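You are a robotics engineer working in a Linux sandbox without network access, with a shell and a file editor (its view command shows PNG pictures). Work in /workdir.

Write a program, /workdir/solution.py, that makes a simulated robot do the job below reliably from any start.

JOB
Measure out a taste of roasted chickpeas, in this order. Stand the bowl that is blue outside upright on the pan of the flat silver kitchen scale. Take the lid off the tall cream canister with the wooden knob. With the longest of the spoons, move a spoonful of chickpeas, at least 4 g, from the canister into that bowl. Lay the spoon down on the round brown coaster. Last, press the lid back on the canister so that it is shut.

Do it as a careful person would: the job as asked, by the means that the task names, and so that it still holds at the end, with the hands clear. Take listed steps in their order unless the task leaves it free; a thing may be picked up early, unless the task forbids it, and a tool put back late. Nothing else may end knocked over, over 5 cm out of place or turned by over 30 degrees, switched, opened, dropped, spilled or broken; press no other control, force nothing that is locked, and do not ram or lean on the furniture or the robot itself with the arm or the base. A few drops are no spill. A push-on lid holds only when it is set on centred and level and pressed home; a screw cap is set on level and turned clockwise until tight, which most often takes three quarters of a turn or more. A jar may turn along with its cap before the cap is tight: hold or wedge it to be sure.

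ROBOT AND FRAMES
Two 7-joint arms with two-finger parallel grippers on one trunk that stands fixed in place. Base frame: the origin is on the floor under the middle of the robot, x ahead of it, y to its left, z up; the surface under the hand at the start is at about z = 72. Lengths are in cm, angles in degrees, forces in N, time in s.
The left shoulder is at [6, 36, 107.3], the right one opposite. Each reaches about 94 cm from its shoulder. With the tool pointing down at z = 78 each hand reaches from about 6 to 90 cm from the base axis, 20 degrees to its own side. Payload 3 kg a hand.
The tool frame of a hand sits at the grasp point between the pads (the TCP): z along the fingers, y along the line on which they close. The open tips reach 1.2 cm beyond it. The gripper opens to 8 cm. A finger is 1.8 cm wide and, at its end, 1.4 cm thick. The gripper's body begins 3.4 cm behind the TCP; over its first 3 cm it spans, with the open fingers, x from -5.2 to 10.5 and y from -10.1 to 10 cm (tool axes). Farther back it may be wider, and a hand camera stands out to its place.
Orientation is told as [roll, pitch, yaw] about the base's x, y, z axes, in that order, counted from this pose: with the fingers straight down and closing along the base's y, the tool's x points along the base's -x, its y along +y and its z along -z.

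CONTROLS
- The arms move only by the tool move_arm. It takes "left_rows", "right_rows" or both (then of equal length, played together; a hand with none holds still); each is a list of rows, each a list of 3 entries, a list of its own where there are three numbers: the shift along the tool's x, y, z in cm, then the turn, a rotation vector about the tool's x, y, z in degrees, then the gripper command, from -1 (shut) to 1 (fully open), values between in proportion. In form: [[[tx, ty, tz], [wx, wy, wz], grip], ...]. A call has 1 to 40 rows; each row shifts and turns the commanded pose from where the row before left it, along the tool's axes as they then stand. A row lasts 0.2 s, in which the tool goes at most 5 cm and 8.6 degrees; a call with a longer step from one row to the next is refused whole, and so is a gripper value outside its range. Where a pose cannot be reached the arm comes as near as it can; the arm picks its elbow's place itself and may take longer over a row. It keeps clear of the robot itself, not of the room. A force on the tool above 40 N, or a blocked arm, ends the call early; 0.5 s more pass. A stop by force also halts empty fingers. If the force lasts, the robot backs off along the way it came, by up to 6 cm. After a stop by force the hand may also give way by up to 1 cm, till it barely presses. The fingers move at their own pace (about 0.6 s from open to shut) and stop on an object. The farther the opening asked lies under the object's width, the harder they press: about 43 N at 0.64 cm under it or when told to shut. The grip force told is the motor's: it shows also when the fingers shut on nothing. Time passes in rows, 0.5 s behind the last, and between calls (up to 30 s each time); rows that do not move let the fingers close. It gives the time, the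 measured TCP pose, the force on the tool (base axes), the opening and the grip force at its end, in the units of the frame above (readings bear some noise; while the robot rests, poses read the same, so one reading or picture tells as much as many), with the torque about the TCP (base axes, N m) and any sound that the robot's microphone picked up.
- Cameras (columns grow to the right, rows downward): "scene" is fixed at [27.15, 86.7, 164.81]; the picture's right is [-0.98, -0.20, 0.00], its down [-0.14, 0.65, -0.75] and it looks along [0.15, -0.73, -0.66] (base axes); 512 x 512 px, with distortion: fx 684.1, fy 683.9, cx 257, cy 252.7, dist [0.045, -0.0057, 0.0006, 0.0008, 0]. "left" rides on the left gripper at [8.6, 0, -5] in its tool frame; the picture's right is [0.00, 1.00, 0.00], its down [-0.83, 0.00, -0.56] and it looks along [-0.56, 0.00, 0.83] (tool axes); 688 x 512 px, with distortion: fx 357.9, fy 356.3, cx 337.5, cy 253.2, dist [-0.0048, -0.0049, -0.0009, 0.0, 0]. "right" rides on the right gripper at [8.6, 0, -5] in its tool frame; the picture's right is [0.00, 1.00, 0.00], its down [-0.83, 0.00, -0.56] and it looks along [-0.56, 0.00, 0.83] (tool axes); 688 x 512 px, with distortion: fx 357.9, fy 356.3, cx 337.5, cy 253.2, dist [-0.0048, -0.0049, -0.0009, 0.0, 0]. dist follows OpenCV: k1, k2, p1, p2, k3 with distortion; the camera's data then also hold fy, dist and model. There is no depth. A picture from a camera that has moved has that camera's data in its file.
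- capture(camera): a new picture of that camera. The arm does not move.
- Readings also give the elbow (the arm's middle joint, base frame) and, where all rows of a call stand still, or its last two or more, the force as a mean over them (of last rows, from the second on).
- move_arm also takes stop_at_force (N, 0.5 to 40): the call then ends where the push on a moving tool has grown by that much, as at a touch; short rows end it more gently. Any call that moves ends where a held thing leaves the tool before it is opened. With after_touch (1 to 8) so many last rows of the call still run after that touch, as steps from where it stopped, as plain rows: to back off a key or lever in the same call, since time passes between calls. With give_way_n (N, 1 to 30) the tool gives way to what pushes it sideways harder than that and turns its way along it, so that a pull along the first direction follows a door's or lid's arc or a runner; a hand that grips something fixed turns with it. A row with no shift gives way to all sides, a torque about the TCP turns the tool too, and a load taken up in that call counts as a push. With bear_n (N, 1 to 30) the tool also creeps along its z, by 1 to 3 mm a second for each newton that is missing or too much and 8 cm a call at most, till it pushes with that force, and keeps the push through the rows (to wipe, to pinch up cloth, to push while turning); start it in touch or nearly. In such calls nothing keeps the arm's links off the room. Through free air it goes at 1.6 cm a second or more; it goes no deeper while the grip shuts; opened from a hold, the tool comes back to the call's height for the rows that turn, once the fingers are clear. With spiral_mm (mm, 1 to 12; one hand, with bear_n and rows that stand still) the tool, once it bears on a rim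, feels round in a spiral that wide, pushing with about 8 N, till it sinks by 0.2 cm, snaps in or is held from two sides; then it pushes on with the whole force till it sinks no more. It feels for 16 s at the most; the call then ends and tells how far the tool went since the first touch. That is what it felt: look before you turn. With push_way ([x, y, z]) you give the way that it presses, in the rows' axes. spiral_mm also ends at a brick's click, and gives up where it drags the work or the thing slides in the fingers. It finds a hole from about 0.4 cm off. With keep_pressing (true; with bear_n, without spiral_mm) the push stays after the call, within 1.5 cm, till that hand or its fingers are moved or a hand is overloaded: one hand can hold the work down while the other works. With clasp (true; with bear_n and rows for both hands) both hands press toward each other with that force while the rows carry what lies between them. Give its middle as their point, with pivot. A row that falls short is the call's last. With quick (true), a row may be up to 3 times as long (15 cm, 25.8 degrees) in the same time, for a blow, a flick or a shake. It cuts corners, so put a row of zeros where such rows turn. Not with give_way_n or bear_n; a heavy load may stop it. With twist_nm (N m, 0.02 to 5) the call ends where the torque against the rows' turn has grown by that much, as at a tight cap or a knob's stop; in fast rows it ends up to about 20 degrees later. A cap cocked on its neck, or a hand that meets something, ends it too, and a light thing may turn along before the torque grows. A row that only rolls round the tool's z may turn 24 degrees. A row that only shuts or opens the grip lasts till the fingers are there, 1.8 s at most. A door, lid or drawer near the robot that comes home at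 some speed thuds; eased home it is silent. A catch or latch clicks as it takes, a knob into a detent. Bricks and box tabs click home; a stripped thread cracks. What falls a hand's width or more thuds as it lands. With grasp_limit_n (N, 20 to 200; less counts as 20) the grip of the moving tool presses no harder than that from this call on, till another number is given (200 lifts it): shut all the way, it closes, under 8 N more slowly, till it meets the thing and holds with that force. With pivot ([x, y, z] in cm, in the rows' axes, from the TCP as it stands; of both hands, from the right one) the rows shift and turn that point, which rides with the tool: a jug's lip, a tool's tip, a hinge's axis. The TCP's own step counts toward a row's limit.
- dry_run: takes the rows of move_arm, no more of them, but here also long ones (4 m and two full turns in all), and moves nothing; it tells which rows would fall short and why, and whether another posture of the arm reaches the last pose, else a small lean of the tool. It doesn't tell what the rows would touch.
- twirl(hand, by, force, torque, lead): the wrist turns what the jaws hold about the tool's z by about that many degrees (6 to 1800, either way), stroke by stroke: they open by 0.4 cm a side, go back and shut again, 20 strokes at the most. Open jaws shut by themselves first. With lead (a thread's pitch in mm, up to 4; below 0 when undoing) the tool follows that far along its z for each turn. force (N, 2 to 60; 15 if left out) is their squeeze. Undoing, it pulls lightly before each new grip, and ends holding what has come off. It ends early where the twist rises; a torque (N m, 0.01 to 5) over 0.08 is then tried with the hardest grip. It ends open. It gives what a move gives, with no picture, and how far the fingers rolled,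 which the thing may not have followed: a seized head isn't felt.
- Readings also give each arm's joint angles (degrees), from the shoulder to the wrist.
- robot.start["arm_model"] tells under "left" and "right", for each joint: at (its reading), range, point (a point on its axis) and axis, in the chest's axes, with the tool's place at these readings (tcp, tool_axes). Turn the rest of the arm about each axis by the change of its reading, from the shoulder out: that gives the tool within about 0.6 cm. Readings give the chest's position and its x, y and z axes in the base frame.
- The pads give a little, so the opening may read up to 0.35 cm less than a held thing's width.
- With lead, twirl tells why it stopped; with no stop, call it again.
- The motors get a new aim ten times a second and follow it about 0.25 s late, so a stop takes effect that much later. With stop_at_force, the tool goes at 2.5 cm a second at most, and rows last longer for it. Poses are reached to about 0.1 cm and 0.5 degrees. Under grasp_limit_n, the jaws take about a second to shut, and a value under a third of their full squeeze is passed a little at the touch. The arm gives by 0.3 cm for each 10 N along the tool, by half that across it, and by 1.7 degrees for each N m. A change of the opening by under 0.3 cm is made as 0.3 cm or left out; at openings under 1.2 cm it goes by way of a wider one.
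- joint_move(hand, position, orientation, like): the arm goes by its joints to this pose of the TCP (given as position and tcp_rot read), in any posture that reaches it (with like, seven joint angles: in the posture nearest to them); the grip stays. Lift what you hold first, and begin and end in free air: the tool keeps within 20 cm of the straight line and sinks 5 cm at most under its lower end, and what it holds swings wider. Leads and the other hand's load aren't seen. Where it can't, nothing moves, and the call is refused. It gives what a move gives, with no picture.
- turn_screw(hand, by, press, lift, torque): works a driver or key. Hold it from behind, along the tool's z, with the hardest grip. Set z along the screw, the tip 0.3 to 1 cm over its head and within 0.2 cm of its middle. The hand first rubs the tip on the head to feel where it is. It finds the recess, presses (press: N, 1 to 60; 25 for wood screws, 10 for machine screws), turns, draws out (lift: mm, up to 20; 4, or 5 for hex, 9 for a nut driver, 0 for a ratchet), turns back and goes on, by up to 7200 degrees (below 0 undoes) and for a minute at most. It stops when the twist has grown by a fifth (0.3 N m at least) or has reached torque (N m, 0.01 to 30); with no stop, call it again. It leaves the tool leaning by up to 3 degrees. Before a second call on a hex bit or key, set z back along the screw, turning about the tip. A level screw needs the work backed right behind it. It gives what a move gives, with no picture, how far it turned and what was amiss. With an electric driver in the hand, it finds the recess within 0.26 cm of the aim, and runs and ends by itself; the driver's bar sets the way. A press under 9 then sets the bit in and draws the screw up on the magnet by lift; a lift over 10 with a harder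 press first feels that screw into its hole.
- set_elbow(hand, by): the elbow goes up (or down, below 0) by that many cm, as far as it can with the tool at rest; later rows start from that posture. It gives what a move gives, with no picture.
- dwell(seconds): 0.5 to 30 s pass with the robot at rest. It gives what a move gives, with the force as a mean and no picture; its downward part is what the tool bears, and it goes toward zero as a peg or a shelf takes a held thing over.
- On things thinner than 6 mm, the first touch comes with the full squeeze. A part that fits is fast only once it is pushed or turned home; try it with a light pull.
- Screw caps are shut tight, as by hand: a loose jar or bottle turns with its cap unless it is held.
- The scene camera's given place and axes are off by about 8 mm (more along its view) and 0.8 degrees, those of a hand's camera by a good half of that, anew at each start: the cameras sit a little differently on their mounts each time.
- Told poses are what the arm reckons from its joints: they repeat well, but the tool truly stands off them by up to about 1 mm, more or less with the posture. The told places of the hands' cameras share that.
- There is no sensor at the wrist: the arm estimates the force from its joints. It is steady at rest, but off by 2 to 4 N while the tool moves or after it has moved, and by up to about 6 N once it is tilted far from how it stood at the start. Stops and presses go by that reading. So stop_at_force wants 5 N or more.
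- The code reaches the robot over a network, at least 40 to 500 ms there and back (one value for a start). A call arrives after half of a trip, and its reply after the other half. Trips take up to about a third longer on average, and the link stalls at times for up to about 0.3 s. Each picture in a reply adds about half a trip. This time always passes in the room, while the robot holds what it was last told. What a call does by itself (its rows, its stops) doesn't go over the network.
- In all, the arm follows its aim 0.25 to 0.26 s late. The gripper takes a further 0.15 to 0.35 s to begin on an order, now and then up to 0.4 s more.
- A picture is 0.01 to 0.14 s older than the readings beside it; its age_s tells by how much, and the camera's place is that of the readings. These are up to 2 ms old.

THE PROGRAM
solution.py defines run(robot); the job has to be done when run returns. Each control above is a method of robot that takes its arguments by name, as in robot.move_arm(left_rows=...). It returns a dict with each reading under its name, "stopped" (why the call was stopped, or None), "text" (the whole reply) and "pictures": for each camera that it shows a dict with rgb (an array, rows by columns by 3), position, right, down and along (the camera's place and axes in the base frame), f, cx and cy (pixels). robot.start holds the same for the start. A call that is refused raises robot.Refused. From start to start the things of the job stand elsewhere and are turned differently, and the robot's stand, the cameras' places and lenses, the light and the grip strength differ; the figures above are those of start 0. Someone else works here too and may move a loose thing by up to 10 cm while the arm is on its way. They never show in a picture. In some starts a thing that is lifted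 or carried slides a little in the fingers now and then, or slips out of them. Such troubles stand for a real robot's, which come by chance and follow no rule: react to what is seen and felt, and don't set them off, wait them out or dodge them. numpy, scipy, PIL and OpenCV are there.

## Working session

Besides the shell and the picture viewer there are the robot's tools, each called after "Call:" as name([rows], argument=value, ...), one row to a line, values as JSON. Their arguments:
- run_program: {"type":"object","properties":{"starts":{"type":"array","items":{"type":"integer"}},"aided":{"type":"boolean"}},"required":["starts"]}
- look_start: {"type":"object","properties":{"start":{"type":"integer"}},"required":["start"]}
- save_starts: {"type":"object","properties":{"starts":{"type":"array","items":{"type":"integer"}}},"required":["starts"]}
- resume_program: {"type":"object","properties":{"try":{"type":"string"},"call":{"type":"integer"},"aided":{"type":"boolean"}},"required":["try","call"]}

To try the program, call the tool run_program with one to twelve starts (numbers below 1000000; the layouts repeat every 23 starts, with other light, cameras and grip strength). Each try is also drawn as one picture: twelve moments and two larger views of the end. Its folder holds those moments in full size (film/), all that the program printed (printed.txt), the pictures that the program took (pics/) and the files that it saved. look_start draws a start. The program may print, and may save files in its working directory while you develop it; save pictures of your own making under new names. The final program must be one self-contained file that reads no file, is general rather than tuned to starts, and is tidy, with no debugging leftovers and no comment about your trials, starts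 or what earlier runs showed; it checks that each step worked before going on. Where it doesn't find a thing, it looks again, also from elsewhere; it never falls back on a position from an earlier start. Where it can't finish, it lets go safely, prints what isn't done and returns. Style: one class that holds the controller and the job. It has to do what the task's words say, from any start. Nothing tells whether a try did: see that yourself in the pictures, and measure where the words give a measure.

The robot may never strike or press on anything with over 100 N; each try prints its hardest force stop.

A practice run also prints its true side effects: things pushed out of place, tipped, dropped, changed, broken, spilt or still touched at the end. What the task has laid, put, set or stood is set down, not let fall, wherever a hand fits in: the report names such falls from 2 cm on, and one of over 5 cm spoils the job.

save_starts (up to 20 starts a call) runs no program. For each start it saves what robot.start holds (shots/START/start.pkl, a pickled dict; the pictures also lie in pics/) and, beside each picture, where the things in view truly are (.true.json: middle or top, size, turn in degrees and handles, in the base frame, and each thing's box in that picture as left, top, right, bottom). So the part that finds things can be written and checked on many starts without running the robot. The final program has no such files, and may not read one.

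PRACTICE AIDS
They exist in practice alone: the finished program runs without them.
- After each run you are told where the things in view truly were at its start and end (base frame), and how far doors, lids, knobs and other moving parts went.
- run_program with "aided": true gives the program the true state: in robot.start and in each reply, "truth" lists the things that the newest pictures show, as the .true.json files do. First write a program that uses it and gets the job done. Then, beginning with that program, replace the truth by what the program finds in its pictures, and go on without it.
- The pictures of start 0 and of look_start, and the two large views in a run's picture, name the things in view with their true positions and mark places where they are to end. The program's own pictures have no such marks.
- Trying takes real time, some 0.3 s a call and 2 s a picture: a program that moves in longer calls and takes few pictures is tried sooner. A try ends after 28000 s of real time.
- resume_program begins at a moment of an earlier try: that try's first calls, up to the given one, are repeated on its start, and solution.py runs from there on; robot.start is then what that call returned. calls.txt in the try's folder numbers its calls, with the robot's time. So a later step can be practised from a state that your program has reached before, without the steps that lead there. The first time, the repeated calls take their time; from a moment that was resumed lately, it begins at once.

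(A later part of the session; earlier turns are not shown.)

```bash
cd /workdir; cat src/c_plan.py
```

```text
    # ------------------------------------------------------------------ planning

    @staticmethod
    def posture(hand, poses):
        """With the elbow up: the wrist's place, the forearm's roll, the wrist's bend and its twist for tool poses."""
        across, along = poses[..., :3, 0], poses[..., :3, 2]
        wrist = flange = poses[..., :3, 3] - WRIST_BACK * along
        for _ in range(3):
            line = wrist - SHOULDER[hand]
            reach, line = np.sqrt(dot(line, line)), unit(line)
            cosine = (reach ** 2 + FOREARM ** 2 - UPPER_ARM ** 2) / (2 * reach * FOREARM)
            slope, under = np.arccos(np.clip(cosine, -1, 1)) + np.radians(12), unit(line * line[..., 2:] - (0, 0, 1))
            forearm = np.cos(slope) * line + np.sin(slope) * under
            outward = unit(forearm - dot(forearm, along) * along)
            wrist = flange - WRIST_ASIDE * outward
        inward = np.cos(slope) * under - np.sin(slope) * line
        angles = (np.arctan2(dot(np.cross(forearm, inward), along), dot(inward, along)),
                  np.arccos(np.clip(dot(forearm, along), -1, 1)),
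                  np.arctan2(dot(np.cross(outward, across), along), -dot(outward, across)))
        roll, bend, twist = np.degrees(angles)[..., 0]
        return Posture(wrist, roll, bend, WRIST_MIDDLE[hand] + wrap(twist - WRIST_MIDDLE[hand]))

    def arm_room(self, hand, poses):
        """Margin to the shoulders, the arm's full stretch, a straight wrist and the wrist's stop, all scaled as cm."""
        wrist, _, bend, twist = self.posture(hand, poses)
        joints = wrist, poses[..., :3, 3] - WRIST_BACK * poses[..., :3, 2]
        margins = [np.linalg.norm((joint - shoulder)[..., :2], axis=-1) - SHOULDER_ROOM
                   for joint in joints for shoulder in SHOULDER.values()]
        stretch = UPPER_ARM + FOREARM - 0.5 - np.linalg.norm(wrist - SHOULDER[hand], axis=-1)
        to_stop = WRIST_SWING - np.abs(twist - WRIST_MIDDLE[hand])
        return np.minimum.reduce([*margins, stretch, bend / 6, to_stop / 10])

    def clearance(self, points, ignore=()):
        """Distance from points to the nearest thing or clutter."""
        cells = (points - (AREA[0], AREA[2], TABLE + CELL / 2)) / CELL
        nearest = ndimage.map_coordinates(self.clutter, np.moveaxis(cells, -1, 0), order=1, mode="nearest")
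        for name, pose in self.things.items():
            if name != self.held and name not in ignore:
                length, width, rounding, height = SOLID[name]
                local = place(inv(pose), points)
                side = np.hypot(*np.moveaxis(np.maximum(np.abs(local[..., :2]) - (length, width), 0), -1, 0)) - rounding
                top = local[..., 2] - height
                gap = np.hypot(np.maximum(side, 0), np.maximum(top, 0)) + np.minimum(np.maximum(side, top), 0)
                nearest = np.minimum(nearest, gap)
        return nearest

    def ground(self, name, pose):
        """Height of the surface under a thing at this place."""
        if name == "lid" and (self.lid_is_on() or apart(pose, self.things["canister"]) < 3):
            return TABLE + LID_SEAT
        x, y, _ = np.abs(place(inv(self.things["scale"]), pose[:3, 3]))
        return TABLE + PAN[2, 3] * (name != "scale" and x < 11 and y < 8.5)

    def load(self):
        """Points of the held thing in the tool's frame."""
        return place(self.in_hand, BODY[self.held][::5]) if self.held else np.zeros((0, 3))

    def hand_room(self, hand, poses, ignore=(), load=np.zeros((0, 3))):
        wrist = self.posture(hand, poses).wrist
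        wrist = np.minimum(self.clearance(wrist[..., None, :], ignore)[..., 0], wrist[..., 2] - TABLE) - 6.5
        return np.minimum(self.clearance(place(poses, np.vstack([HAND, load])), ignore).min(-1), wrist)

    def room(self, hand, poses, ignore=(), load=np.zeros((0, 3))):
        return np.minimum(self.hand_room(hand, poses, ignore, load), self.arm_room(hand, poses))

    def effort(self, hand, poses):
        """A small cost for the wrist's turn from its present pose to each of these."""
        return np.abs(self.posture(hand, poses).twist - self.posture(hand, self.tool(hand)).twist) / 1500

    def roomiest(self, paths, ignore=(), cost=0.0):
        """Index of the best among paths of the working hand, an array of shape (paths, poses, 4, 4)."""
        hand, arm = self.hand_room(self.hand, paths, ignore).min(1), self.arm_room(self.hand, paths).min(1)
        strain = np.abs(self.posture(self.hand, paths).roll).max(1) / 250
        worth = merit(hand) + merit(arm) - strain ** 2 - self.effort(self.hand, paths[:, 0]) - cost
        room = np.minimum(hand, arm)
        ranking = [index for index in np.argsort(-worth - 10 * (room > 0)) if room[index] > -0.5]
        if not ranking:
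            raise RuntimeError(f"the {self.hand} hand has no room")
        return next((index for index in ranking[:8] if room[index] > 0 and self.in_reach(paths[index])), ranking[0])

    def plan_transfer(self, name, grips, target, base):
        """Hand and grip with which a round thing is best brought to a target pose on the thing `base`."""
        plans = []
        for hand, grip in itertools.product(HANDS, grips):
            picks = self.things[name] @ HEADINGS @ grip
            room = self.room(hand, picks, (name,))
            there = self.room(hand, target @ HEADINGS @ grip, (name, base))
            twist = self.posture(hand, picks).twist[:, None] - self.posture(hand, target @ HEADINGS @ grip).twist
            worth = (merit(np.minimum(room[:, None], there)) - np.abs(twist) / 1000).max(1) - self.effort(hand, picks)
            best = worth.argmax()
            plans.append((worth[best] + 0.05 * (hand == self.hand), hand, HEADINGS[best] @ grip))
        return max(plans, key=lambda plan: plan[0])[1:]

    def spoon_room(self, hand, grips, name, path):
        """For each grip, the margin with which the hand leads the spoon along a path at a thing."""
        poses = self.things[name] @ HEADINGS[:, None, None] @ path[:, None] @ grips
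        return self.room(hand, poses, LOW_THINGS).min(1).max(0)

    def plan_spoon(self, grips, scooping):
        """Hand and grip for what the spoon has still to do, and whether it can be taken so where it lies."""
        plans = []
        for hand in HANDS:
            pick = self.room(hand, self.things["spoon"] @ grips, LOW_THINGS)
            work = rest = self.spoon_room(hand, grips, "coaster", SPOON_REST[None])
            if scooping:
                work = np.minimum(self.spoon_room(hand, grips, "canister", scoop_path(self.fill + DIG)[2:]),
                                  self.spoon_room(hand, grips, "bowl", POUR))
            for index, grip in enumerate(grips):
                worth = sum(weight * max(merit(room[index]) + (room[index] > LEAST_ROOM), floor)
                            for weight, room, floor in ((1.0, work, -np.inf), (0.6, pick, 0), (0.3, rest, 0)))
                plans.append((worth - 0.02 * index, hand, grip, pick[index] > LEAST_ROOM))
        return max(plans, key=lambda plan: plan[0])[1:]

    def any_spoon_grip(self, grips):
        """Hand and grip with which the spoon is most easily taken up just to move it, and whether they have room."""
        rooms = np.array([self.room(hand, self.things["spoon"] @ grips, LOW_THINGS) for hand in HANDS])
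        hand, grip = np.unravel_index(np.argmax(merit(rooms) - 0.01 * np.arange(len(grips))), rooms.shape)
        return HANDS[hand], grips[grip], rooms[hand, grip] > 0

    def plan_drag(self):
        """Hand, its pose on the spoon and a pull that brings the spoon to where it is easier to grip."""
        spoons, touches = PULLS @ self.things["spoon"], self.things["spoon"] @ TOUCHES
        gap = self.clearance(place(spoons, BODY["spoon"][::3]), LOW_THINGS).min((1, 2))
        grip = np.max([self.room(hand, spoons[:, -1:] @ CARRY_GRIPS, LOW_THINGS).max(1) for hand in HANDS], 0)
        room = np.array([np.minimum(self.room(hand, touches, LOW_THINGS),
                                    self.room(hand, PULLS[:, -1:] @ touches, LOW_THINGS)) for hand in HANDS])
        worth = merit(room) + np.minimum(grip, 10 * gap)[:, None] / 5 + 10 * (room > 0)
        hand, pull, touch = np.unravel_index(worth.argmax(), worth.shape)
        if room[hand, pull, touch] < -0.5:
            raise RuntimeError("the spoon lies out of the hands' reach")
        return HANDS[hand], touches[touch], PULLS[pull, -1]

    def spoon_space(self):
        """Points low over the table that the hand needs to take the spoon up and to lay it down."""
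        hand, grip, _ = self.plan_spoon(SCOOP_GRIPS, True)
        rests = self.things["coaster"] @ HEADINGS @ SPOON_REST @ grip
        poses = [self.things["spoon"] @ grip, rests[self.room(hand, rests, LOW_THINGS).argmax()]]
        points = np.vstack(place(np.array(poses), HAND))
        return points[points[:, 2] < TABLE + 7]

    def pan_place(self):
        """The bowl's place on the pan: a little aside if it would crowd the spoon."""
        pan = self.things["scale"] @ PAN
        x, y, _ = place(inv(pan) @ self.things["spoon"], (-4.5, 0, 0))
        return pan @ shift(y=-1.5 * np.sign(y) if np.hypot(x, y) < 21 else 0.0)

    def free_place(self, next_hand, next_grip, reserved=None):
        """A pose on the bare table for the held thing, from which a hand can take it up again."""
        low, high = self.table_box
        spots = block((low[0], high[0]), (low[1], high[1]), (TABLE, TABLE), 2.5)
        spots = spots[self.clearance(spots + (0, 0, 0.5)) > SOLID[self.held][2] + 1]
        poses = (np.array([shift(*spot) for spot in spots])[:, None] @ HEADINGS[::2]).reshape(-1, 4, 4)
        points = place(poses, BODY[self.held][::5])
        room = np.minimum(points[..., :2] - low, high - points[..., :2]).min((1, 2)) + 3
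        room = np.minimum(room, 0.6 * self.clearance(points).min(1))
        if reserved is not None:
            gap = np.linalg.norm(poses[:, None, :2, 3] - reserved[:, :2], axis=2).min(1) - SOLID[self.held][2]
            room = np.minimum(room, np.maximum(gap, 0.6 + 0.05 * gap))
        cost = np.linalg.norm(poses[:, :2, 3] - self.things[self.held][:2, 3], axis=1) / 300
        keep = np.argsort(cost - merit(room))[:900]
        poses, tools = poses[keep], self.holding(poses[keep])
        room = np.minimum.reduce([room[keep], self.room(self.hand, tools), self.room(next_hand, poses @ next_grip)])
        if not len(room) or room.max() < 0:
            raise RuntimeError(f"there is no free place for the {self.held}")
        return poses[np.argmax(merit(room) - cost[keep] - self.effort(self.hand, tools))]
```

```bash
cd /workdir; cat src/d_vision.py
```

```text
    # ------------------------------------------------------------------ seeing

    def snap(self, hand):
        """A new picture with its camera data and a mask of the fingers."""
        picture = self.robot.capture(camera=hand)["pictures"][hand]
        told = np.eye(4)
        told[:3] = np.column_stack([picture[key] for key in ("right", "down", "along", "position")])
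        told[:3, :3] = Rotation.from_matrix(told[:3, :3]).as_matrix()
        rgb = np.asarray(picture["rgb"], np.float32)
        view = {"hand": hand, "told": told, "camera": told @ self.mount_error[hand], "picture": picture,
                "log": np.log(cv2.GaussianBlur(rgb, (0, 0), 0.7) + 20), "hidden": np.zeros(rgb.shape[:2], np.uint8)}
        half = self.reading[hand + "_gripper_width"] / 2
        for side in (-1, 1):
            self.hide(view, view["hidden"], place(self.tool(hand), (FINGER + (0, half, 0)) * (1, side, 1)))
        return view

    @staticmethod
    def project(view, points, camera=None):
        """Pixels at which points show in a picture."""
        local = place(inv(view["camera"] if camera is None else camera), points)
        lens = view["picture"]
        depth = np.maximum(local[..., 2], 0.5)
        x, y = local[..., 0] / depth, local[..., 1] / depth
        k1, k2, p1, p2, k3 = lens["dist"]
        r2 = np.minimum(x * x + y * y, 2.0)
        gain = 1 + r2 * (k1 + r2 * (k2 + r2 * k3))
        return np.stack([lens["cx"] + lens["f"] * (x * gain + 2 * p1 * x * y + p2 * (r2 + 2 * x * x)),
                         lens["cy"] + lens["fy"] * (y * gain + 2 * p2 * x * y + p1 * (r2 + 2 * y * y))], -1)

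    def hide(self, view, mask, points):
        hull = cv2.convexHull(np.round(self.project(view, points)).astype(np.int32))
        cv2.fillConvexPoly(mask, hull, 1)
        cv2.polylines(mask, [hull], True, 1, 7)

    def screened(self, view, name, top):
        """Mask of the fingers and of the things that may hide a thing whose top is at this height."""
        mask = view["hidden"].copy()
        for other, pose in self.things.items():
            if name not in (other, self.held) and (other == self.held or pose[2, 3] + SOLID[other][3] > top + 1):
                for part in SHAPES[other]:
                    self.hide(view, mask, place(pose, part[0]))
        return mask

    @staticmethod
    def sample(image, pixels, outside=0.0):
        pixels = pixels.astype(np.float32)
        return cv2.remap(image, pixels[..., 0], pixels[..., 1], cv2.INTER_LINEAR,
                         borderMode=cv2.BORDER_CONSTANT, borderValue=(outside,) * 4)

    @staticmethod
    def trace(flat, points, spacing):
        """Evenly spaced points on the hull of a flattened body, with outward normals."""
        corners = cv2.convexHull(flat.astype(np.float32), returnPoints=False)[:, 0]
        corners = np.append(corners, corners[0])
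        sides = np.diff(flat[corners], axis=0)
        lengths = np.linalg.norm(sides, axis=1) + 1e-9
        ends = np.cumsum(lengths)
        count = int(np.clip(ends[-1] / spacing, 24, 160))
        at = (np.arange(count) + 0.5) * ends[-1] / count
        side = np.searchsorted(ends, at)
        back = ((ends[side] - at) / lengths[side])[:, None]
        traced = points[corners[side]] * back + points[corners[side + 1]] * (1 - back)
        return traced, sides[side, ::-1] * (1, -1) / lengths[side, None], flat[corners].astype(np.float32)

    def outline(self, flatten, name, spacing):
        """For each part of a thing, the points and normals of its visible outline."""
        parts = SHAPES[name]
        traced = [self.trace(flatten(part[0]), part[0], spacing) for part in parts]
        result = []
        for index, (points, normals, _) in enumerate(traced):
            keep = np.ones(len(points), bool)
            if parts[index][3]:
                probes = flatten(points) + 0.3 * spacing * normals
                for other in traced[:index] + traced[index + 1:]:
                    keep &= [cv2.pointPolygonTest(other[2], tuple(map(float, p)), False) < 0 for p in probes]
            result.append((points[keep], normals[keep]))
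        return result

    def edges(self, view, name, pose, reach, hidden):
        """Search up to `reach` cm across a thing's outline for edges in the picture."""
        px_per_cm = view["picture"]["f"] / np.linalg.norm(pose[:3, 3] - view["camera"][:3, 3])
        span = int(np.clip(reach * px_per_cm, 3, 45))
        steps = np.arange(-span - 1, span + 2)
        found = []
        outline = self.outline(lambda points: self.project(view, place(pose, points)), name, 4.0)
        for index, (points, normals) in enumerate(outline):
            contrast = SHAPES[name][index][1]
            pixels = self.project(view, place(pose, points))
            seen = np.zeros(0, bool)
            if len(points):
                seen = self.sample(hidden, pixels[:, None] + normals[:, None] * [[-3], [3]], 1).max(1) == 0
            if not seen.any():
                continue
            points, normals, pixels = points[seen], normals[seen], pixels[seen]
            line = pixels[:, None] + steps[:, None] * normals[:, None]
            aside = normals[:, None, ::-1] * (1, -1)
            colours = sum(self.sample(view["log"], line + k * aside, np.nan) for k in (-1.5, 0, 1.5)) / 3
            drop, sharp = (np.nan_to_num((c[:, :-2] - c[:, 2:]) @ contrast) for c in (colours, np.exp(colours)))
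            if contrast is MIRROR:
                drop, sharp = np.maximum(drop, -0.6 * drop), np.maximum(sharp, -0.6 * sharp)
            inner = steps[2:-2]
            peak = (drop[:, 1:-1] >= drop[:, :-2]) & (drop[:, 1:-1] > drop[:, 2:])
            score = peak * drop[:, 1:-1] * np.exp(-0.7 * (inner / span) ** 2)
            near = np.abs(inner - inner[score.argmax(1), None]) <= 2
            rows, best = np.arange(len(points)), (near * sharp[:, 1:-1]).argmax(1)
            a, b, c = (sharp[rows, best + k] for k in range(3))
            offset = inner[best] + np.clip(0.5 * (c - a) / np.maximum(2 * b - a - c, 1e-6), -1, 1)
            found.append(np.c_[points, normals, pixels + offset[:, None] * normals,
                               score.max(1) > 0.07, np.full(len(points), index)])
        return np.vstack(found) if found else np.zeros((0, 9))

    def misfit(self, view, pose, edges, camera=None):
        pixels = self.project(view, place(pose, edges[:, :3]), camera)
        return ((pixels - edges[:, 5:7]) * edges[:, 3:5]).sum(1)

    def fit(self, view, name, start, freedom, reach=0.8, pivot=np.eye(4)):
        """Refine a pose on the picture's edges.

        `freedom` tells how far each of the six coordinates of the frame `pivot` on the thing may be
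        off. Gives the pose, the share of the visible outline that lies on edges, and those edges.
        """
        basis = np.diag(freedom)[:, np.nonzero(freedom)[0]]
        hidden = self.screened(view, name, start[2, 3] + SOLID[name][3])
        px_per_cm = view["picture"]["f"] / np.linalg.norm(start[:3, 3] - view["camera"][:3, 3])

        def moved(x):
            return start @ pivot @ nudge(basis @ x) @ inv(pivot)

        x = np.zeros(basis.shape[1])
        for span in (reach, reach / 2, 0.2, 0.2):
            edges = self.edges(view, name, moved(x), span, hidden)
            strong = edges[edges[:, 7] > 0]
            if len(strong) < 20:
                return start, 0.0, strong
            width = max(0.6, 0.2 * span * px_per_cm)
            for _ in range(4):
                error = self.misfit(view, moved(x), strong)
                slope = np.column_stack([self.misfit(view, moved(x + step), strong) - error
                                         for step in 1e-3 * np.eye(len(x))]) / 1e-3
                weighted = slope.T / (1 + (error / width) ** 2)
                x = x - np.linalg.solve(weighted @ slope + 4 * np.eye(len(x)), weighted @ error + 4 * x)
        agree = (edges[:, 7] > 0) & (np.abs(self.misfit(view, moved(x), edges)) < max(1.2, 0.13 * px_per_cm))
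        parts = [agree[edges[:, 8] == index] for index in range(len(SHAPES[name]))]
        shares = [part.mean() for part in parts if len(part) >= 20] or [0.0]
        return moved(x), float(min(agree.mean(), np.mean(shares))), edges[agree]

    def triangulate(self, views, name, pose, freedom):
        """Refine a pose on pictures from different places; gives it with its support in all of them."""

        def errors(x):
            return np.concatenate([self.misfit(view, pose @ nudge(freedom * x), edges) for view, edges in seen] + [x])

        for reach in (1.2, 0.8, 0.5):
            finds = [(view, *self.fit(view, name, pose, freedom, reach)) for view in views]
            seen = [(view, edges) for view, _, support, edges in finds if support > 0.5]
            pose = pose @ nudge(freedom * optimize.least_squares(errors, np.zeros(6), loss="soft_l1").x)
        return pose, sum(self.fit(view, name, pose, 0.01 * freedom, 0.3)[1] for view in views)

    @staticmethod
    def floor_grid(cell, z):
        x, y = np.meshgrid(np.arange(AREA[0], AREA[1], cell), np.arange(AREA[2], AREA[3], cell), indexing="ij")
        return np.dstack([x, y, np.full_like(x, z)])

    def edge_maps(self, view, contrast, z, cell):
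        """How well the picture, laid on a level plane, shows an edge in each of 16 directions."""
        pixels = self.project(view, self.floor_grid(cell, z))
        flat = self.sample(cv2.GaussianBlur(view["log"] @ np.float32(contrast), (0, 0), 0.7), pixels)
        seen = cv2.erode(1 - self.sample(view["hidden"], pixels, 1), np.ones((5, 5), np.uint8))
        dx, dy = (-cv2.Sobel(flat, cv2.CV_32F, axis, 1 - axis) / 4 for axis in (0, 1))
        size = np.hypot(dx, dy) + 1e-6
        strength = seen * size ** 2 / (size ** 2 + 0.15 ** 2)
        maps = []
        for angle in np.arange(16) * np.pi / 8:
            along = (np.float32(np.cos(angle)) * dx + np.float32(np.sin(angle)) * dy) / size
            along = np.maximum(along, -0.85 * along if contrast is MIRROR else 0)
            maps.append(cv2.dilate(strength * along ** 4, np.ones((3, 3), np.uint8)))
        return maps

    def candidates(self, view, name, foot):
        """Likely poses of a thing that stands at height `foot`, from a search of the whole picture."""
        cell, pad = 0.25, 60
        layers = []
        for part, (points, normals) in zip(SHAPES[name], self.outline(lambda p: p[:, :2], name, 0.6)):
            if part[2] is not None:
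                maps = [np.pad(m, pad) for m in self.edge_maps(view, part[1], foot + part[2], cell)]
                every = 1 + len(points) // 48
                layers.append((maps, points[::every], np.degrees(np.arctan2(*normals[::every, ::-1].T))))
        rows, cols = np.array(layers[0][0][0].shape) - 2 * pad
        best, best_yaw = np.zeros((2, rows, cols), np.float32)
        for yaw in range(0, 360, 3) if FREEDOM[name][5] else [0]:
            score = np.ones((rows, cols), np.float32)
            for maps, points, angles in layers:
                total = np.zeros_like(score)
                offsets = np.round(place(turn(z=yaw), points)[:, :2] / cell).astype(int) + pad
                for (i, j), way in zip(offsets, np.round((angles + yaw) / 22.5).astype(int) % 16):
                    total += maps[way][i:i + rows, j:j + cols]
                score *= total / len(points)
            best_yaw[score > best] = yaw
            best = np.maximum(best, score)
        best = cv2.GaussianBlur(best, (0, 0), 0.7) ** (1 / len(layers))
        poses = []
        while len(poses) < 3 and best.max() > 0.25:
            i, j = np.unravel_index(best.argmax(), best.shape)
            pose = shift(AREA[0] + i * cell, AREA[2] + j * cell, foot) @ turn(z=best_yaw[i, j])
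            poses.append((float(best[i, j]), pose))
            best[max(i - 12, 0):i + 13, max(j - 12, 0):j + 13] = 0
        return poses

    def identify(self, views):
        """Place each thing where the pictures agree best that it stands."""
        for name in ("bowl", "scale", "coaster", "spoon", "lid"):
            foot = TABLE + LID_SEAT * (name == "lid")
            finds = [find for view in views for find in self.candidates(view, name, foot)]
            merits = [sum(score ** 4 for score, other in finds if alike(pose, other, 3.0, 20.0)) for _, pose in finds]
            if max(merits, default=0) > 0.1:
                leader = finds[np.argmax(merits)][1]
                self.things[name] = max((find for find in finds if alike(leader, find[1], 3.0, 20.0)),
                                        key=lambda find: find[0])[1]
        if "lid" in self.things:
            self.things["canister"] = self.things["lid"] @ shift(z=-LID_SEAT)

    def calibrate(self, views):
        """Correct both cameras' mounts, and the things' poses, so that all pictures agree."""
        names = [name for name in self.things if name != "canister"]
        spread = np.concatenate([(0.4, 0.4, 0.4, 0.3, 0.3, 0.3)] * 2 + [FREEDOM[name] for name in names])
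        start, x = [np.eye(4), np.eye(4)] + [self.things[name] for name in names], np.zeros((spread > 0).sum())

        def poses(x):
            deltas = np.zeros(len(spread))
            deltas[spread > 0] = x * spread[spread > 0]
            return dict(zip([*HANDS, *names], (p @ nudge(d) for p, d in zip(start, deltas.reshape(-1, 6)))))

        def errors(x):
            now = poses(x)
            return np.concatenate([self.misfit(view, now[name], edges, view["told"] @ now[view["hand"]])
                                   for view, name, edges in seen] + [3 * x])

        for reach in (2.0, 0.8):
            seen = []
            for view, name in itertools.product(views, names):
                _, support, edges = self.fit(view, name, self.things[name], FREEDOM[name] + reach * UPWARD, reach)
                if support > 0.5:
                    seen.append((view, name, edges))
            x = optimize.least_squares(errors, x, loss="soft_l1", f_scale=reach, max_nfev=12).x
            found = poses(x)
            self.mount_error = {hand: found.pop(hand) for hand in HANDS}
            self.things.update(found, canister=found["lid"] @ shift(z=-LID_SEAT))
            for view in views:
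                view["camera"] = view["told"] @ self.mount_error[view["hand"]]

    @staticmethod
    def covered(view):
        """Where a picture shows something other than the dark, plain table."""
        colour = cv2.GaussianBlur(view["log"], (0, 0), 1.5)
        colour -= np.median(colour[view["hidden"] == 0], axis=0)
        mask = (colour.mean(2) > 0.7) | (np.abs(colour[..., 0] - colour[..., 1]) > 0.1)
        labels, _ = ndimage.label(1 - cv2.morphologyEx(np.uint8(mask), cv2.MORPH_CLOSE, np.ones((13, 13), np.uint8)))
        return np.uint8(labels != np.bincount(labels[labels > 0]).argmax())

    def map_clutter(self, views):
        """Distance to whatever else stands around: the space through which no picture sees bare table."""
        cells = np.stack([self.floor_grid(CELL, TABLE + (k + 0.5) * CELL) for k in range(20)], 2)
        filled, empty = np.zeros((2, *cells.shape[:3]), int)
        for view in views:
            known = view["hidden"].copy()
            for name, pose in self.things.items():
                self.hide(view, known, place(pose, BODY[name]))
            pixels = self.project(view, cells).reshape(len(cells), -1, 2)
            masks = 1 - known, self.covered(view)
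            seen, covered = (self.sample(mask, pixels).reshape(filled.shape) for mask in masks)
            filled += seen & covered
            empty += seen & (1 - covered)
        labels, _ = ndimage.label((filled > 1) & (empty == 0))
        standing = np.isin(labels, labels[:, :, :2]) & (labels > 0)
        for level in range(1, cells.shape[2]):
            standing[..., level] |= standing[..., level - 1] & (empty[..., level] == 0)
        standing[0, 0, 0] = True
        standing = np.pad(standing, ((0, 0), (0, 0), (0, 8)))
        self.clutter = CELL * (ndimage.distance_transform_edt(~standing) - ndimage.distance_transform_edt(standing))
```

```bash
cd /workdir; cat src/e_job.py
```

```text
    def fill_depth(self, view):
        """How far under the canister's rim its plain wall gives way to chickpeas."""
        canister, depths = self.things["canister"], np.arange(2.0, 9.0, 0.1)
        wall = np.array([lathe((5.1, CANISTER_HEIGHT - depth)) for depth in depths])
        eye = place(inv(canister), view["camera"][:3, 3])
        mouth = eye + (wall - eye) * (eye[2] - CANISTER_HEIGHT) / (eye[2] - wall[..., 2:])
        seen = np.hypot(mouth[..., 0], mouth[..., 1]) < 4.4
        red = view["log"][..., 0]
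        grain = np.abs(cv2.GaussianBlur(red, (0, 0), 1.0) - cv2.GaussianBlur(red, (0, 0), 2.0))
        rough = (self.sample(grain, self.project(view, place(canister, wall))) * seen).sum(1) / (seen.sum(1) + 1e-6)
        return depths[np.argmax(rough > (rough.min() + np.percentile(rough, 75)) / 2)]

    def read_display(self, view):
        """The three digits that the scale shows, or NaN if they aren't clear."""
        x, y = np.mgrid[21:-21:-1, 49:-22:-1] / 16
        pixels = self.project(view, place(self.things["scale"] @ DISPLAY, np.dstack([x, y, 0 * x])))
        ink = -self.sample(np.float32(view["picture"]["rgb"]).mean(2), pixels)
        match = np.array([cv2.matchTemplate(ink, digit, cv2.TM_CCOEFF_NORMED) for digit in DIGITS])
        match = np.array(np.split(match, 3, axis=2))
        row, column = np.unravel_index(match.max(1).sum(0).argmax(), match.shape[2:])
        match = match[..., row, column]
        return float(match.argmax(1) @ (100, 10, 1)) if match.max(1).min() > 0.8 else np.nan

    def guesses(self, view, name):
        """Poses in which a thing may be that isn't where it was."""
        known = self.things[name]
        guesses = [guess for foot in {TABLE, TABLE + PAN[2, 3], self.ground(name, known)}
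                   for _, guess in self.candidates(view, name, foot) if self.ground(name, guess) == foot]
        if name == "spoon" and self.spoon_fell:
            guesses += [self.things[vessel] @ turn(z=yaw) @ shift(y=aside) @ leaning
                        for vessel, leaning in LEANING.items() for yaw in range(0, 360, 6) for aside in (-1.8, 0, 1.8)]
        return [guess for guess in guesses if apart(guess, known) < 25]

    def look(self, name, askew=False):
        """Update a thing's pose from a new picture; gives the picture, or None if the thing isn't seen."""
        view, known = self.snap(self.hand), self.things[name]
        askew = askew or tilt(known) > 3

        def refine(guess):
            loose = (ROLLED if tilt(guess) < 3 else PITCHED) if name == "spoon" else ASKEW if askew else UPWARD
            return (guess, *self.fit(view, name, guess, FREEDOM[name] + loose))

        finds = [refine(known)]
        if finds[0][2] < 0.7:
            finds += map(refine, self.guesses(view, name))
        guess, pose, support, edges = max(finds, key=lambda find: find[2] * min(len(find[3]), 100))
        if support < (0.45 if guess is known or alike(pose, known, 1.0, 10) else 0.6) or len(edges) < 36:
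            return None
        if name == "spoon":
            self.spoon_rolled = tilt(guess) < 3 and abs(pose[2, 1]) > np.sin(np.radians(9))
            pose = levelled(pose, guess[2, 3]) if tilt(guess) < 3 else pose
        elif not askew:
            pose[2, 3] = guess[2, 3]
        elif tilt(pose) < 6:
            foot = self.ground(name, pose)
            pose = levelled(pose, foot if abs(pose[2, 3] - foot) < 0.7 else pose[2, 3])
        if name == "lid" and self.lid_is_on() and pose[2, 3] == TABLE + LID_SEAT:
            self.things["canister"] = shift(*pose[:2, 3], TABLE)
        self.things[name] = pose
        return view

    def lookouts(self, point, heights):
        """Bring the camera over a point, to another side of it at each turn of the loop."""
        cost = np.zeros(len(HEADINGS))
        for height in heights:
            poses = shift(*point) @ HEADINGS @ shift(4, 6, height) @ LOOK_DOWN
            best = self.roomiest(poses[:, None], cost=cost)
            cost += np.roll(0.5 * np.abs(np.linspace(-1, 1, len(cost))), best)
            self.travel(poses[best])
            yield

    def inspect(self, name, heights=(28, 32, 36), askew=False):
        """Look at a thing from above, from one side after another till it is seen; gives the picture."""
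        for _ in self.lookouts(place(self.things[name], (0, 0, SOLID[name][3])), heights):
            view = self.look(name, askew)
            if view:
                return view
        raise RuntimeError(f"the {name} is not to be seen")

    def find(self, name, askew=False):
        """Look for a thing from here and, if need be, from other places."""
        return self.look(name, askew) or self.inspect(name, askew=askew)

    def search(self, name):
        """Look for a thing that has got away from the fingers, beginning with the surface under it."""
        pose = self.things[name]
        self.things[name] = levelled(pose, self.ground(name, pose))
        self.find(name, askew=True)

    def spoon_is_leaning(self):
        return tilt(self.things["spoon"]) > 10

    def side_views(self):
        """Pictures of the spoon from its two sides, as far as the hand gets there."""
        spoon = levelled(self.things["spoon"], self.things["spoon"][2, 3])
        sides, yaws = np.array(list(itertools.product((0, 180), (-20, 0, 15, 165, 180, 200)))).T
        poses = np.array([spoon @ turn(z=side) @ shift(0, 17, 27) @ turn(z=yaw) @ LOOK_DOWN
                          for side, yaw in zip(sides, yaws)])
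        sight = np.linspace(place(spoon, SPOON_HOLLOW), (poses @ CAMERA)[:, :3, 3], 12)[2:]
        cost = -merit(np.maximum(self.clearance(sight, LOW_THINGS).min(0), 0))
        for _ in range(2):
            best = self.roomiest(poses[:, None], cost=cost)
            cost += 3 * (sides == sides[best]) * (1 + (np.abs(yaws - yaws[best]) < 90))
            self.travel(poses[best])
            yield self.snap(self.hand)

    def spoon_is_upturned(self):
        """Whether the spoon lies hollow down, which only a look from its side tells."""
        self.inspect("spoon")
        view, spoon = next(self.side_views()), self.things["spoon"]
        upright, upturned = (self.fit(view, "spoon", pose, FREEDOM["spoon"] + ROLLED, 1.5)[1]
                             for pose in (spoon, spoon @ UPTURN))
        return upturned > upright

    def weigh(self):
        """The grams that the scale shows, or NaN if its display can't be read from any side."""
        for _ in self.lookouts(place(self.things["scale"] @ DISPLAY, (-4, 0, 0)), (26, 24, 28)):
            view = self.look("scale")
            grams = self.read_display(view) if view else np.nan
            if not np.isnan(grams):
                return grams
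        return np.nan

    def survey(self):
        """Find all things with both cameras, calibrate these, and map the clutter."""
        views, self.things = [], {}
        for lap in range(3):
            for x, y, z, yaw, pitch in SURVEY:
                goals = {hand: self.stance(hand, x - 5 * lap, y + 5 * lap, z + 3 * lap, yaw, pitch) for hand in HANDS}
                self.play({hand: self.route(hand, [goals[hand]], far=True) for hand in HANDS})
                views += [self.snap(hand) for hand in HANDS]
            self.identify(views)
            if len(self.things) == len(SHAPES):
                break
        else:
            raise RuntimeError("not found: " + ", ".join(set(SHAPES) - set(self.things)))
        self.calibrate(views)
        self.map_clutter(views)
        points = np.vstack([place(pose, BODY[name]) for name, pose in self.things.items()])
        points = points[points[:, 2] < TABLE + 2, :2]
        self.table_box = points.min(0), points.max(0)

    # ------------------------------------------------------------------ handling

    def take(self, name, plan):
        """Grasp a thing with the hand and grip that `plan` gives, and follow it if it is moved."""
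        for _ in range(4):
            hand, grip = plan()
            self.use(hand)
            self.opening[hand] = GAP[name]
            planned = self.things[name]
            self.travel(shift(z=HOVER) @ self.things[name] @ grip)
            self.find(name)
            if alike(planned, self.things[name], 1.5, 25) and self.descend(name, grip) and self.grasp(name):
                return
        raise RuntimeError(f"the {name} could not be grasped")

    def lower(self, goal, beyond):
        """Go down to a pose, and a little beyond it, till a touch; gives the height that is left over the pose.

        The force reading is noisy, so a touch that comes too early counts only if it comes twice.
        """
        short = self.tool()[2, 3] - goal[2, 3]
        for _ in range(2):
            self.move([shift(z=short - 0.4) @ goal, shift(z=-beyond) @ goal], 0.25, stop_at_force=6)
            short = self.tool()[2, 3] - goal[2, 3]
            if short < 0.4:
                break
        return short

    def level_spoon(self, goal):
        """Press the handle flat with the shut fingers, since a spoon that is gripped aslant flips over."""
        self.set_jaws(0.0)
        self.lower(goal, 0.0)
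        self.go([shift(z=3) @ goal], 0.5)
        self.set_jaws(GAP["spoon"])
        return self.look("spoon")

    def descend(self, name, grip):
        """Lower the open fingers round a thing; False if it has gone or something is in the way."""
        goal = self.things[name] @ grip
        self.travel(shift(z=HOVER - 3) @ goal)
        there = self.move([shift(z=3) @ goal], 0.5, stop_at_force=GUARD_N) and self.look(name)
        if there and name == "spoon" and self.spoon_rolled and alike(goal, self.things[name] @ grip, 0.8, 5):
            there = self.level_spoon(self.things[name] @ grip)
        if there and alike(goal, self.things[name] @ grip, 0.8, 5):
            short = self.lower(self.things[name] @ grip, 1.0 if name == "spoon" else 0.0)
            if name == "spoon" and short < 2.2:
                self.things[name] = shift(z=max(short, 0)) @ self.things[name]
                self.rise(0.15)
                return True
            if short < 0.4:
                return True
        self.rise(HOVER - 3)
        self.find(name)
        return False

    def grasp(self, name):
        """Shut the fingers and note how the thing lies in them; False if they don't have it."""
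        self.set_jaws(0.0)
        narrowest, widest = GRIP_WIDTH[name]
        if narrowest < self.reading[self.hand + "_gripper_width"] < widest:
            known = self.things[name]
            view = self.snap(self.hand)
            pose, support, _ = self.fit(view, name, known, SHOVED[name])
            if support > 0.4:
                pose[2, 3] = known[2, 3]
                self.held, self.in_hand, self.droop = name, inv(self.tool()) @ pose, 0.0
                self.hold_bias = inv(self.fit_held(view, self.in_hand, SLIDE[name])[0]) @ self.in_hand
                return True
        self.set_jaws(GAP[name])
        self.rise(HOVER)
        self.search(name)
        return False

    def fit_held(self, view, in_hand, freedom):
        """Refine the held thing's pose in the tool's frame; gives it with its support in the picture."""
        pose, support, _ = self.fit(view, self.held, self.tool() @ in_hand, freedom, 0.5, inv(in_hand) @ PINCH)
        return inv(self.tool()) @ pose, support

    def check_hold(self):
        """See whether the held thing has swung or slid in the fingers and allow for that; gives the angle."""
        if self.held == "spoon" and self.good_grip and self.reading[self.hand + "_gripper_width"] < 0.4:
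            self.good_grip, self.laden, self.spoon_fell = False, False, True
            raise RuntimeError("the spoon has flipped in the fingers")
        view, slide, before = self.snap(self.hand), np.array(SLIDE[self.held]), self.in_hand
        expected = before @ inv(self.hold_bias)
        best = max(0.5, self.fit_held(view, expected, 0.01 * slide)[1] + 0.06)
        for x, y in SWINGS[self.held]:
            pose, support = self.fit_held(view, swing(x, y) @ expected, slide)
            if support - abs(y) / 500 > best:
                best, self.in_hand = support - abs(y) / 500, pose @ self.hold_bias
        self.things[self.held] = self.tool() @ self.in_hand
        swung = rotvec(self.in_hand @ inv(before))[1]
        self.droop += swung * (self.held == "spoon")
        return abs(swung)

    def laying_grip(self):
        """The tool's pose in the held thing's frame as that is laid down; its base presses a drooping spoon back."""
        return inv(self.in_hand) @ swing(0, self.droop)

    def holding(self, poses):
        """The tool poses that bring the held thing to poses."""
        return poses @ np.where(poses[..., 2:3, 3:] < TABLE + 6, self.laying_grip(), inv(self.in_hand))

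    def carry(self, pose):
        goal, body = self.holding(pose), BODY[self.held]
        sag = place(pose, body)[:, 2].min() - place(goal @ self.in_hand, body)[:, 2].min()
        self.travel(shift(z=max(sag, 0)) @ goal)

    def best_heading(self, target, path=np.eye(4)[None], ignore=()):
        """The turn about a target's axis at which the held thing is best led along a path there."""
        return target @ HEADINGS[self.roomiest(self.holding(target @ HEADINGS[:, None] @ path), ignore)]

    def hover(self, base, aim, height):
        """Carry the held thing over the pose that `aim` gives on the thing `base`, and follow that if it is moved."""
        for _ in range(5):
            planned, hold, pose = self.things[base], self.in_hand, aim()
            self.carry(shift(z=height) @ pose)
            self.check_hold()
            self.find(base)
            if alike(planned, self.things[base], 1.0, 10) and alike(hold, self.in_hand, 5.0, 8):
                pose = self.things[base] @ inv(planned) @ pose
                self.carry(shift(z=height) @ pose)
                return pose
        raise RuntimeError(f"the {base} does not stay in its place")

    def release(self):
        name, self.held = self.held, None
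        self.set_jaws(GAP[name])
        self.go([shift(z=3) @ self.tool(), shift(z=HOVER) @ self.tool()], 1.5)

    def set_down(self, pose):
        """Lower the held thing from just above a pose till it rests there, and let go."""
        name = self.held
        if self.lower(self.holding(pose), 0.0 if name == "spoon" else 1.5) > 1.5:
            raise RuntimeError(f"something is in the way of the {name}")
        self.release()
        self.things[name] = levelled(pose, pose[2, 3])
        self.find(name, askew=True)

    def put_aside(self, next_hand, next_grip, reserved=None):
        pose = self.free_place(next_hand, next_grip, reserved)
        self.carry(shift(z=3.0 if self.held == "spoon" else 1.8) @ pose)
        self.check_hold()
        self.set_down(pose)

    # ------------------------------------------------------------------ the job

    def bowl_is_on_pan(self):
        bowl = self.things["bowl"]
        return alike(bowl, self.things["scale"] @ PAN, 3.0 if self.spoonfuls else 2.2) and tilt(bowl) < 6

    def lid_is_on(self):
        return self.held != "lid" and alike(self.things["lid"], shift(z=LID_SEAT) @ self.things["canister"], 0.8)

    def stand_bowl(self):
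        """Stand the bowl on the pan unless it is there, and weigh it while it is empty."""
        if not self.held and not self.bowl_is_on_pan():
            self.take("bowl", lambda: self.plan_transfer("bowl", RIM_GRIPS, self.pan_place(), "scale"))
            self.rise(3.4, 1.0)
            self.check_hold()
        if self.held:
            self.set_down(self.hover("scale", lambda: self.best_heading(self.pan_place(), ignore=("scale",)), 1.8))
        if not self.spoonfuls:
            self.empty_grams = self.weigh()
        if not self.bowl_is_on_pan():
            raise RuntimeError("the bowl does not stand upright in the middle of the pan")

    def take_lid(self):
        seat = shift(z=LID_SEAT) @ self.things["canister"]
        self.take("lid", lambda: self.plan_transfer("lid", [KNOB_GRIP], seat, "canister"))
        self.rise(2.5, 0.4)
        self.check_hold()

    def open_canister(self):
        """Lay the lid on the table, and see how full the canister is."""
        if not self.held and self.things["lid"][2, 3] > TABLE + 5:
            self.take_lid()
            if self.last_sound != "pop" and not self.look("canister"):
                self.set_down(levelled(self.things["lid"], TABLE + LID_SEAT))
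                raise RuntimeError("the lid did not come off")
        if self.held:
            self.put_aside(self.hand, self.laying_grip(), self.spoon_space())
        self.fill = self.fill_depth(self.inspect("canister", (21, 26, 31)))

    def turn_spoon_over(self):
        """Hold an upturned spoon on its side and pass it to the other hand, which takes it from its proper top."""
        self.travel(MEETING @ turn(x=-90 * SIDE[self.hand]) @ DOWN)
        self.in_hand, self.hold_bias = self.in_hand @ UPTURN, np.eye(4)
        self.check_hold()
        spoon, grip, free = self.things["spoon"], inv(self.in_hand), OTHER[self.hand]
        self.in_hand = self.in_hand @ inv(UPTURN)
        x = grip[0, 3] + (4 if grip[0, 3] < -3 else -4)
        goal = spoon @ shift(x, 0, np.interp(x, *HANDLE.T[::2]) + 0.2) @ turn(z=180 * (grip[0, 0] > 0)) @ DOWN
        self.opening[free] = OPEN / 2
        self.play({free: self.route(free, [goal @ shift(z=-6)], far=True)})
        if self.play({free: self.route(free, [goal], 0.5)}, stop_at_force=GUARD_N):
            self.opening[free] = 0.0
            self.play({free: [goal] * 3})
            if 0.4 < self.reading[free + "_gripper_width"] < GRIP_WIDTH["spoon"][1]:
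                self.hand, free, self.in_hand, self.droop = free, self.hand, inv(goal) @ spoon, 0.0
        self.opening[free] = OPEN / 2
        self.play({free: [self.tool(free)] * 3})
        self.play({free: self.route(free, [self.tool(free) @ shift(z=-10), self.stance(free, *PARKED)], far=True)})

    def drag_spoon(self):
        """Pull a spoon that is hemmed in toward the open, with the shut fingers pressed on it."""
        hand, touch, pull = self.plan_drag()
        self.use(hand)
        self.opening[hand] = 0.0
        self.travel(shift(z=HOVER) @ touch)
        if self.move([shift(z=3) @ touch], 0.5, stop_at_force=GUARD_N) and self.lower(touch, 1.0) < 2.2:
            self.move([pull @ self.tool()], 0.4, bear_n=5)
        self.rise(HOVER, 1.5)
        self.inspect("spoon")

    def take_leaning_spoon(self, grips, scooping):
        """Lift the spoon out of the vessel in which it leans; only several pictures tell how steeply it does."""
        views = [self.inspect("spoon"), *self.side_views()]
        finds = [self.triangulate(views, "spoon", self.things["spoon"] @ turn(y=pitch), FREEDOM["spoon"] + PROPPED)
                 for pitch in (0, -7, 7, -14)]
        spoon = self.things["spoon"] = max(finds, key=lambda find: find[1])[0]
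        hand, grip, self.good_grip = self.plan_spoon(grips, scooping)
        if not self.good_grip:
            hand, grip, _ = self.any_spoon_grip(END_GRIPS)
        self.use(hand)
        self.opening[hand] = OPEN / 2
        self.travel(shift(z=6) @ spoon @ grip)
        self.move([spoon @ shift(z=-0.4) @ grip], 0.4, stop_at_force=GUARD_N)
        self.set_jaws(0.0)
        if not 0.4 < self.reading[hand + "_gripper_width"] < GRIP_WIDTH["spoon"][1]:
            raise RuntimeError("the spoon could not be grasped")
        self.held, self.in_hand, self.hold_bias, self.droop = "spoon", inv(self.tool()) @ spoon, np.eye(4), 0.0
        self.rise(9.0, 0.5)
        pose, support = self.fit_held(self.snap(hand), self.in_hand, np.array([0.5, 0.3, 0.3, 6, 4, 3]))
        self.in_hand = pose if support > 0.6 else self.in_hand

    def take_lying_spoon(self, grips, scooping):
        """Lift the spoon in one of these grips if it can be, else in any, and turn it hollow up if it is to scoop."""
        upturned = scooping and self.spoon_fell and self.spoon_is_upturned()

        def plan():
            for _ in range(4):
                hand, grip, free = self.plan_spoon(grips, scooping)
                self.good_grip = free and not upturned
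                if not self.good_grip:
                    hand, grip, free = self.any_spoon_grip(CARRY_GRIPS)
                if free:
                    return hand, grip
                self.drag_spoon()
            raise RuntimeError("there is no room to grip the spoon")

        self.take("spoon", plan)
        self.rise(3.0, 1.0)
        if upturned:
            self.turn_spoon_over()

    def take_spoon(self, scooping):
        """Get the spoon into a hand that can do what is left; if need be, it is first laid down elsewhere."""
        grips = SCOOP_GRIPS if scooping else np.vstack([SCOOP_GRIPS, CARRY_GRIPS[::2]])
        for _ in range(5):
            if self.held:
                self.put_aside(*self.plan_spoon(grips, scooping)[:2])
            take = self.take_leaning_spoon if self.spoon_is_leaning() else self.take_lying_spoon
            take(grips, scooping)
            self.check_hold()
            if self.good_grip:
                return
        raise RuntimeError("the spoon can't be taken as it is needed")

    def lead_spoon(self, poses, step, spin, **options):
        """Lead the spoon by its tip; after a touch it goes on a little higher. False if it doesn't get through."""
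        tip = SPOON_TIP[:3, 3]
        for lift in (0.0, 0.4, 0.8):
            if self.move(self.holding(shift(z=lift) @ poses), step, spin, place(self.in_hand, tip), **options):
                return True
            gaps = place(poses, [tip])[:, 0] - place(self.things["spoon"], tip)
            poses = poses[np.linalg.norm(gaps, axis=1).argmin():]
        return False

    def scoop(self):
        """Dig a spoonful out of the canister, and level it over the rim till its weight swings it no further."""
        path = scoop_path(self.fill + DIG + 0.4 * self.spoonfuls)
        level = self.hover(
            "canister", lambda: self.best_heading(self.things["canister"], path, ("canister",)) @ path[0], 0.5)
        path = level @ inv(path[0]) @ path
        entered = self.lead_spoon(path[1:2], 1.0, 6.0) and self.lead_spoon(path[2:3], 0.5, 3.0, stop_at_force=GUARD_N)
        if entered:
            self.lead_spoon(path[3:6], 0.4, 3.0, stop_at_force=10)
        if not entered or not self.lead_spoon(path[6:], 0.4, 3.0, stop_at_force=10):
            self.rise(self.fill + DIG + 3, 1.0)
            raise RuntimeError("the spoon met something in the canister")
        self.laden = True
        for _ in range(5):
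            swung = self.check_hold()
            self.lead_spoon(path[-1:], 0.5, 3.0)
            if swung < 5:
                break

    def pour(self):
        """Tip the spoon out low in the bowl."""
        level = self.hover("bowl", lambda: self.best_heading(self.things["bowl"], POUR) @ POUR[0], 3.0)
        path = level @ inv(POUR[0]) @ POUR
        poured = self.lead_spoon(path, 0.6, 4.0, stop_at_force=GUARD_N)
        if poured:
            self.lead_spoon(np.array([shift(z=0.8) @ path[-1], path[-1]] * 2), 1.0, 4.0)
        self.stay(3)
        self.rise(7.0)
        self.laden, self.good_grip, self.grams = False, False, None
        self.spoonfuls += 1
        if not poured:
            raise RuntimeError("the spoon met something in the bowl")

    def enough_served(self):
        """Whether the scale shows enough; if it can't be read, a second spoonful makes sure."""
        if self.grams is None:
            self.grams = self.weigh() - self.empty_grams
        return self.spoonfuls > 1 if np.isnan(self.grams) else self.grams >= WANTED_GRAMS

    def serve(self):
        """Spoon chickpeas into the bowl till there are enough."""
        while not self.enough_served():
            if self.spoonfuls >= MOST_SPOONFULS:
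                raise RuntimeError(f"only {self.grams:.0f} g are in the bowl")
            if not (self.held and self.good_grip):
                self.take_spoon(True)
            if not self.laden:
                self.scoop()
            self.pour()

    def spoon_is_on_coaster(self):
        points = place(inv(self.things["coaster"]) @ self.things["spoon"], [(0, 0, 0), (SPOON_HOLLOW[0], 0, 0)])
        return not self.held and np.linalg.norm(points, axis=1).max() < 4.7

    def rest_spoon(self):
        """Lay the spoon with its hollow and its middle on the coaster."""
        rest = SPOON_REST[None]
        if not self.spoon_is_on_coaster():
            if not self.held or self.spoon_room(self.hand, self.laying_grip()[None], "coaster", rest) < LEAST_ROOM:
                self.take_spoon(False)
            self.set_down(self.hover(
                "coaster", lambda: self.best_heading(self.things["coaster"], rest, ("coaster",)) @ SPOON_REST, 3.0))
        self.find("coaster")
        if not self.spoon_is_on_coaster():
            raise RuntimeError("the spoon does not lie on the coaster")

    def shut_canister(self):
        """Set the lid on and press it till it snaps home."""
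        if not self.held:
            self.take_lid()
        seat = self.hover("canister", lambda: self.best_heading(shift(z=LID_SEAT) @ self.things["canister"],
                                                                ignore=("canister",)), 4.5)
        self.last_sound = None
        self.move([shift(z=3) @ self.holding(seat), shift(z=-0.6) @ self.holding(seat)], 0.25, stop_at_force=8)
        if self.things["lid"][2, 3] > seat[2, 3] + 0.6:
            self.stay(5, bear_n=12, spiral_mm=7)
        if self.last_sound != "snap":
            self.stay(8, bear_n=30)
        self.release()
        self.find("lid", askew=True)
        if self.last_sound != "snap" or not self.lid_is_on():
            raise RuntimeError("the lid has not snapped shut")

    def withdraw(self):
        """Set down what is still held and take the hand away."""
        if self.held:
            self.put_aside(self.hand, self.laying_grip())
        if self.clutter is not None:
            self.park()

    def recover(self, trouble):
        """Get the hand clear after a mishap, and see where a thing that slipped out has come to lie."""
        if "out of reach" in trouble and not self.laden and self.held != "bowl":
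            self.unwind()
        elif self.held:
            self.rise(2.0, 1.0)
        elif self.tool()[2, 3] < TABLE + 22 or self.lost:
            if self.lost == "bowl" and self.reading[self.hand + "_gripper_width"] > 0.2:
                sink = max(self.things["bowl"][2, 3] - TABLE - 2.4, 0.1)
                self.move([shift(z=-sink) @ self.tool()], 0.4, stop_at_force=5)
            self.set_jaws(max(self.opening[self.hand], GAP["spoon"]))
            self.rise(8.0, 1.5)
        if self.lost:
            self.spoon_fell |= self.lost == "spoon"
            self.search(self.lost)
            self.lost = None

    def attempt(self, step):
        """Do a step, and again after a mishap; False if it fails each time."""
        trouble = ""
        for _ in range(6):
            try:
                if trouble:
                    self.recover(trouble)
                step()
                return True
            except (RuntimeError, self.robot.Refused) as error:
                trouble = f"Trouble: {error}."
                print(trouble)
        return False

    def run(self):
        """Do the steps in their order, and tell what has come of it."""
        steps = [(self.survey, "find the things"), (self.stand_bowl, "stand the bowl on the scale"),
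                 (self.open_canister, "take the lid off"), (self.serve, "spoon the chickpeas into the bowl"),
                 (self.rest_spoon, "lay the spoon on the coaster"), (self.stand_bowl, "leave the bowl on the scale"),
                 (self.shut_canister, "press the lid on"), (self.withdraw, "take the hand away")]
        while steps and self.attempt(steps[0][0]):
            steps.pop(0)
        if steps:
            self.attempt(self.withdraw)
            print("Not done: " + ", ".join(words for _, words in steps[:-1] or steps) + ".")
        elif np.isnan(self.grams):
            print("Done, but the weight of the chickpeas could not be read.")
        else:
            print(f"Done, with {self.grams:.0f} g of chickpeas in the bowl.")


def run(robot):
    TasteJob(robot).run()
```

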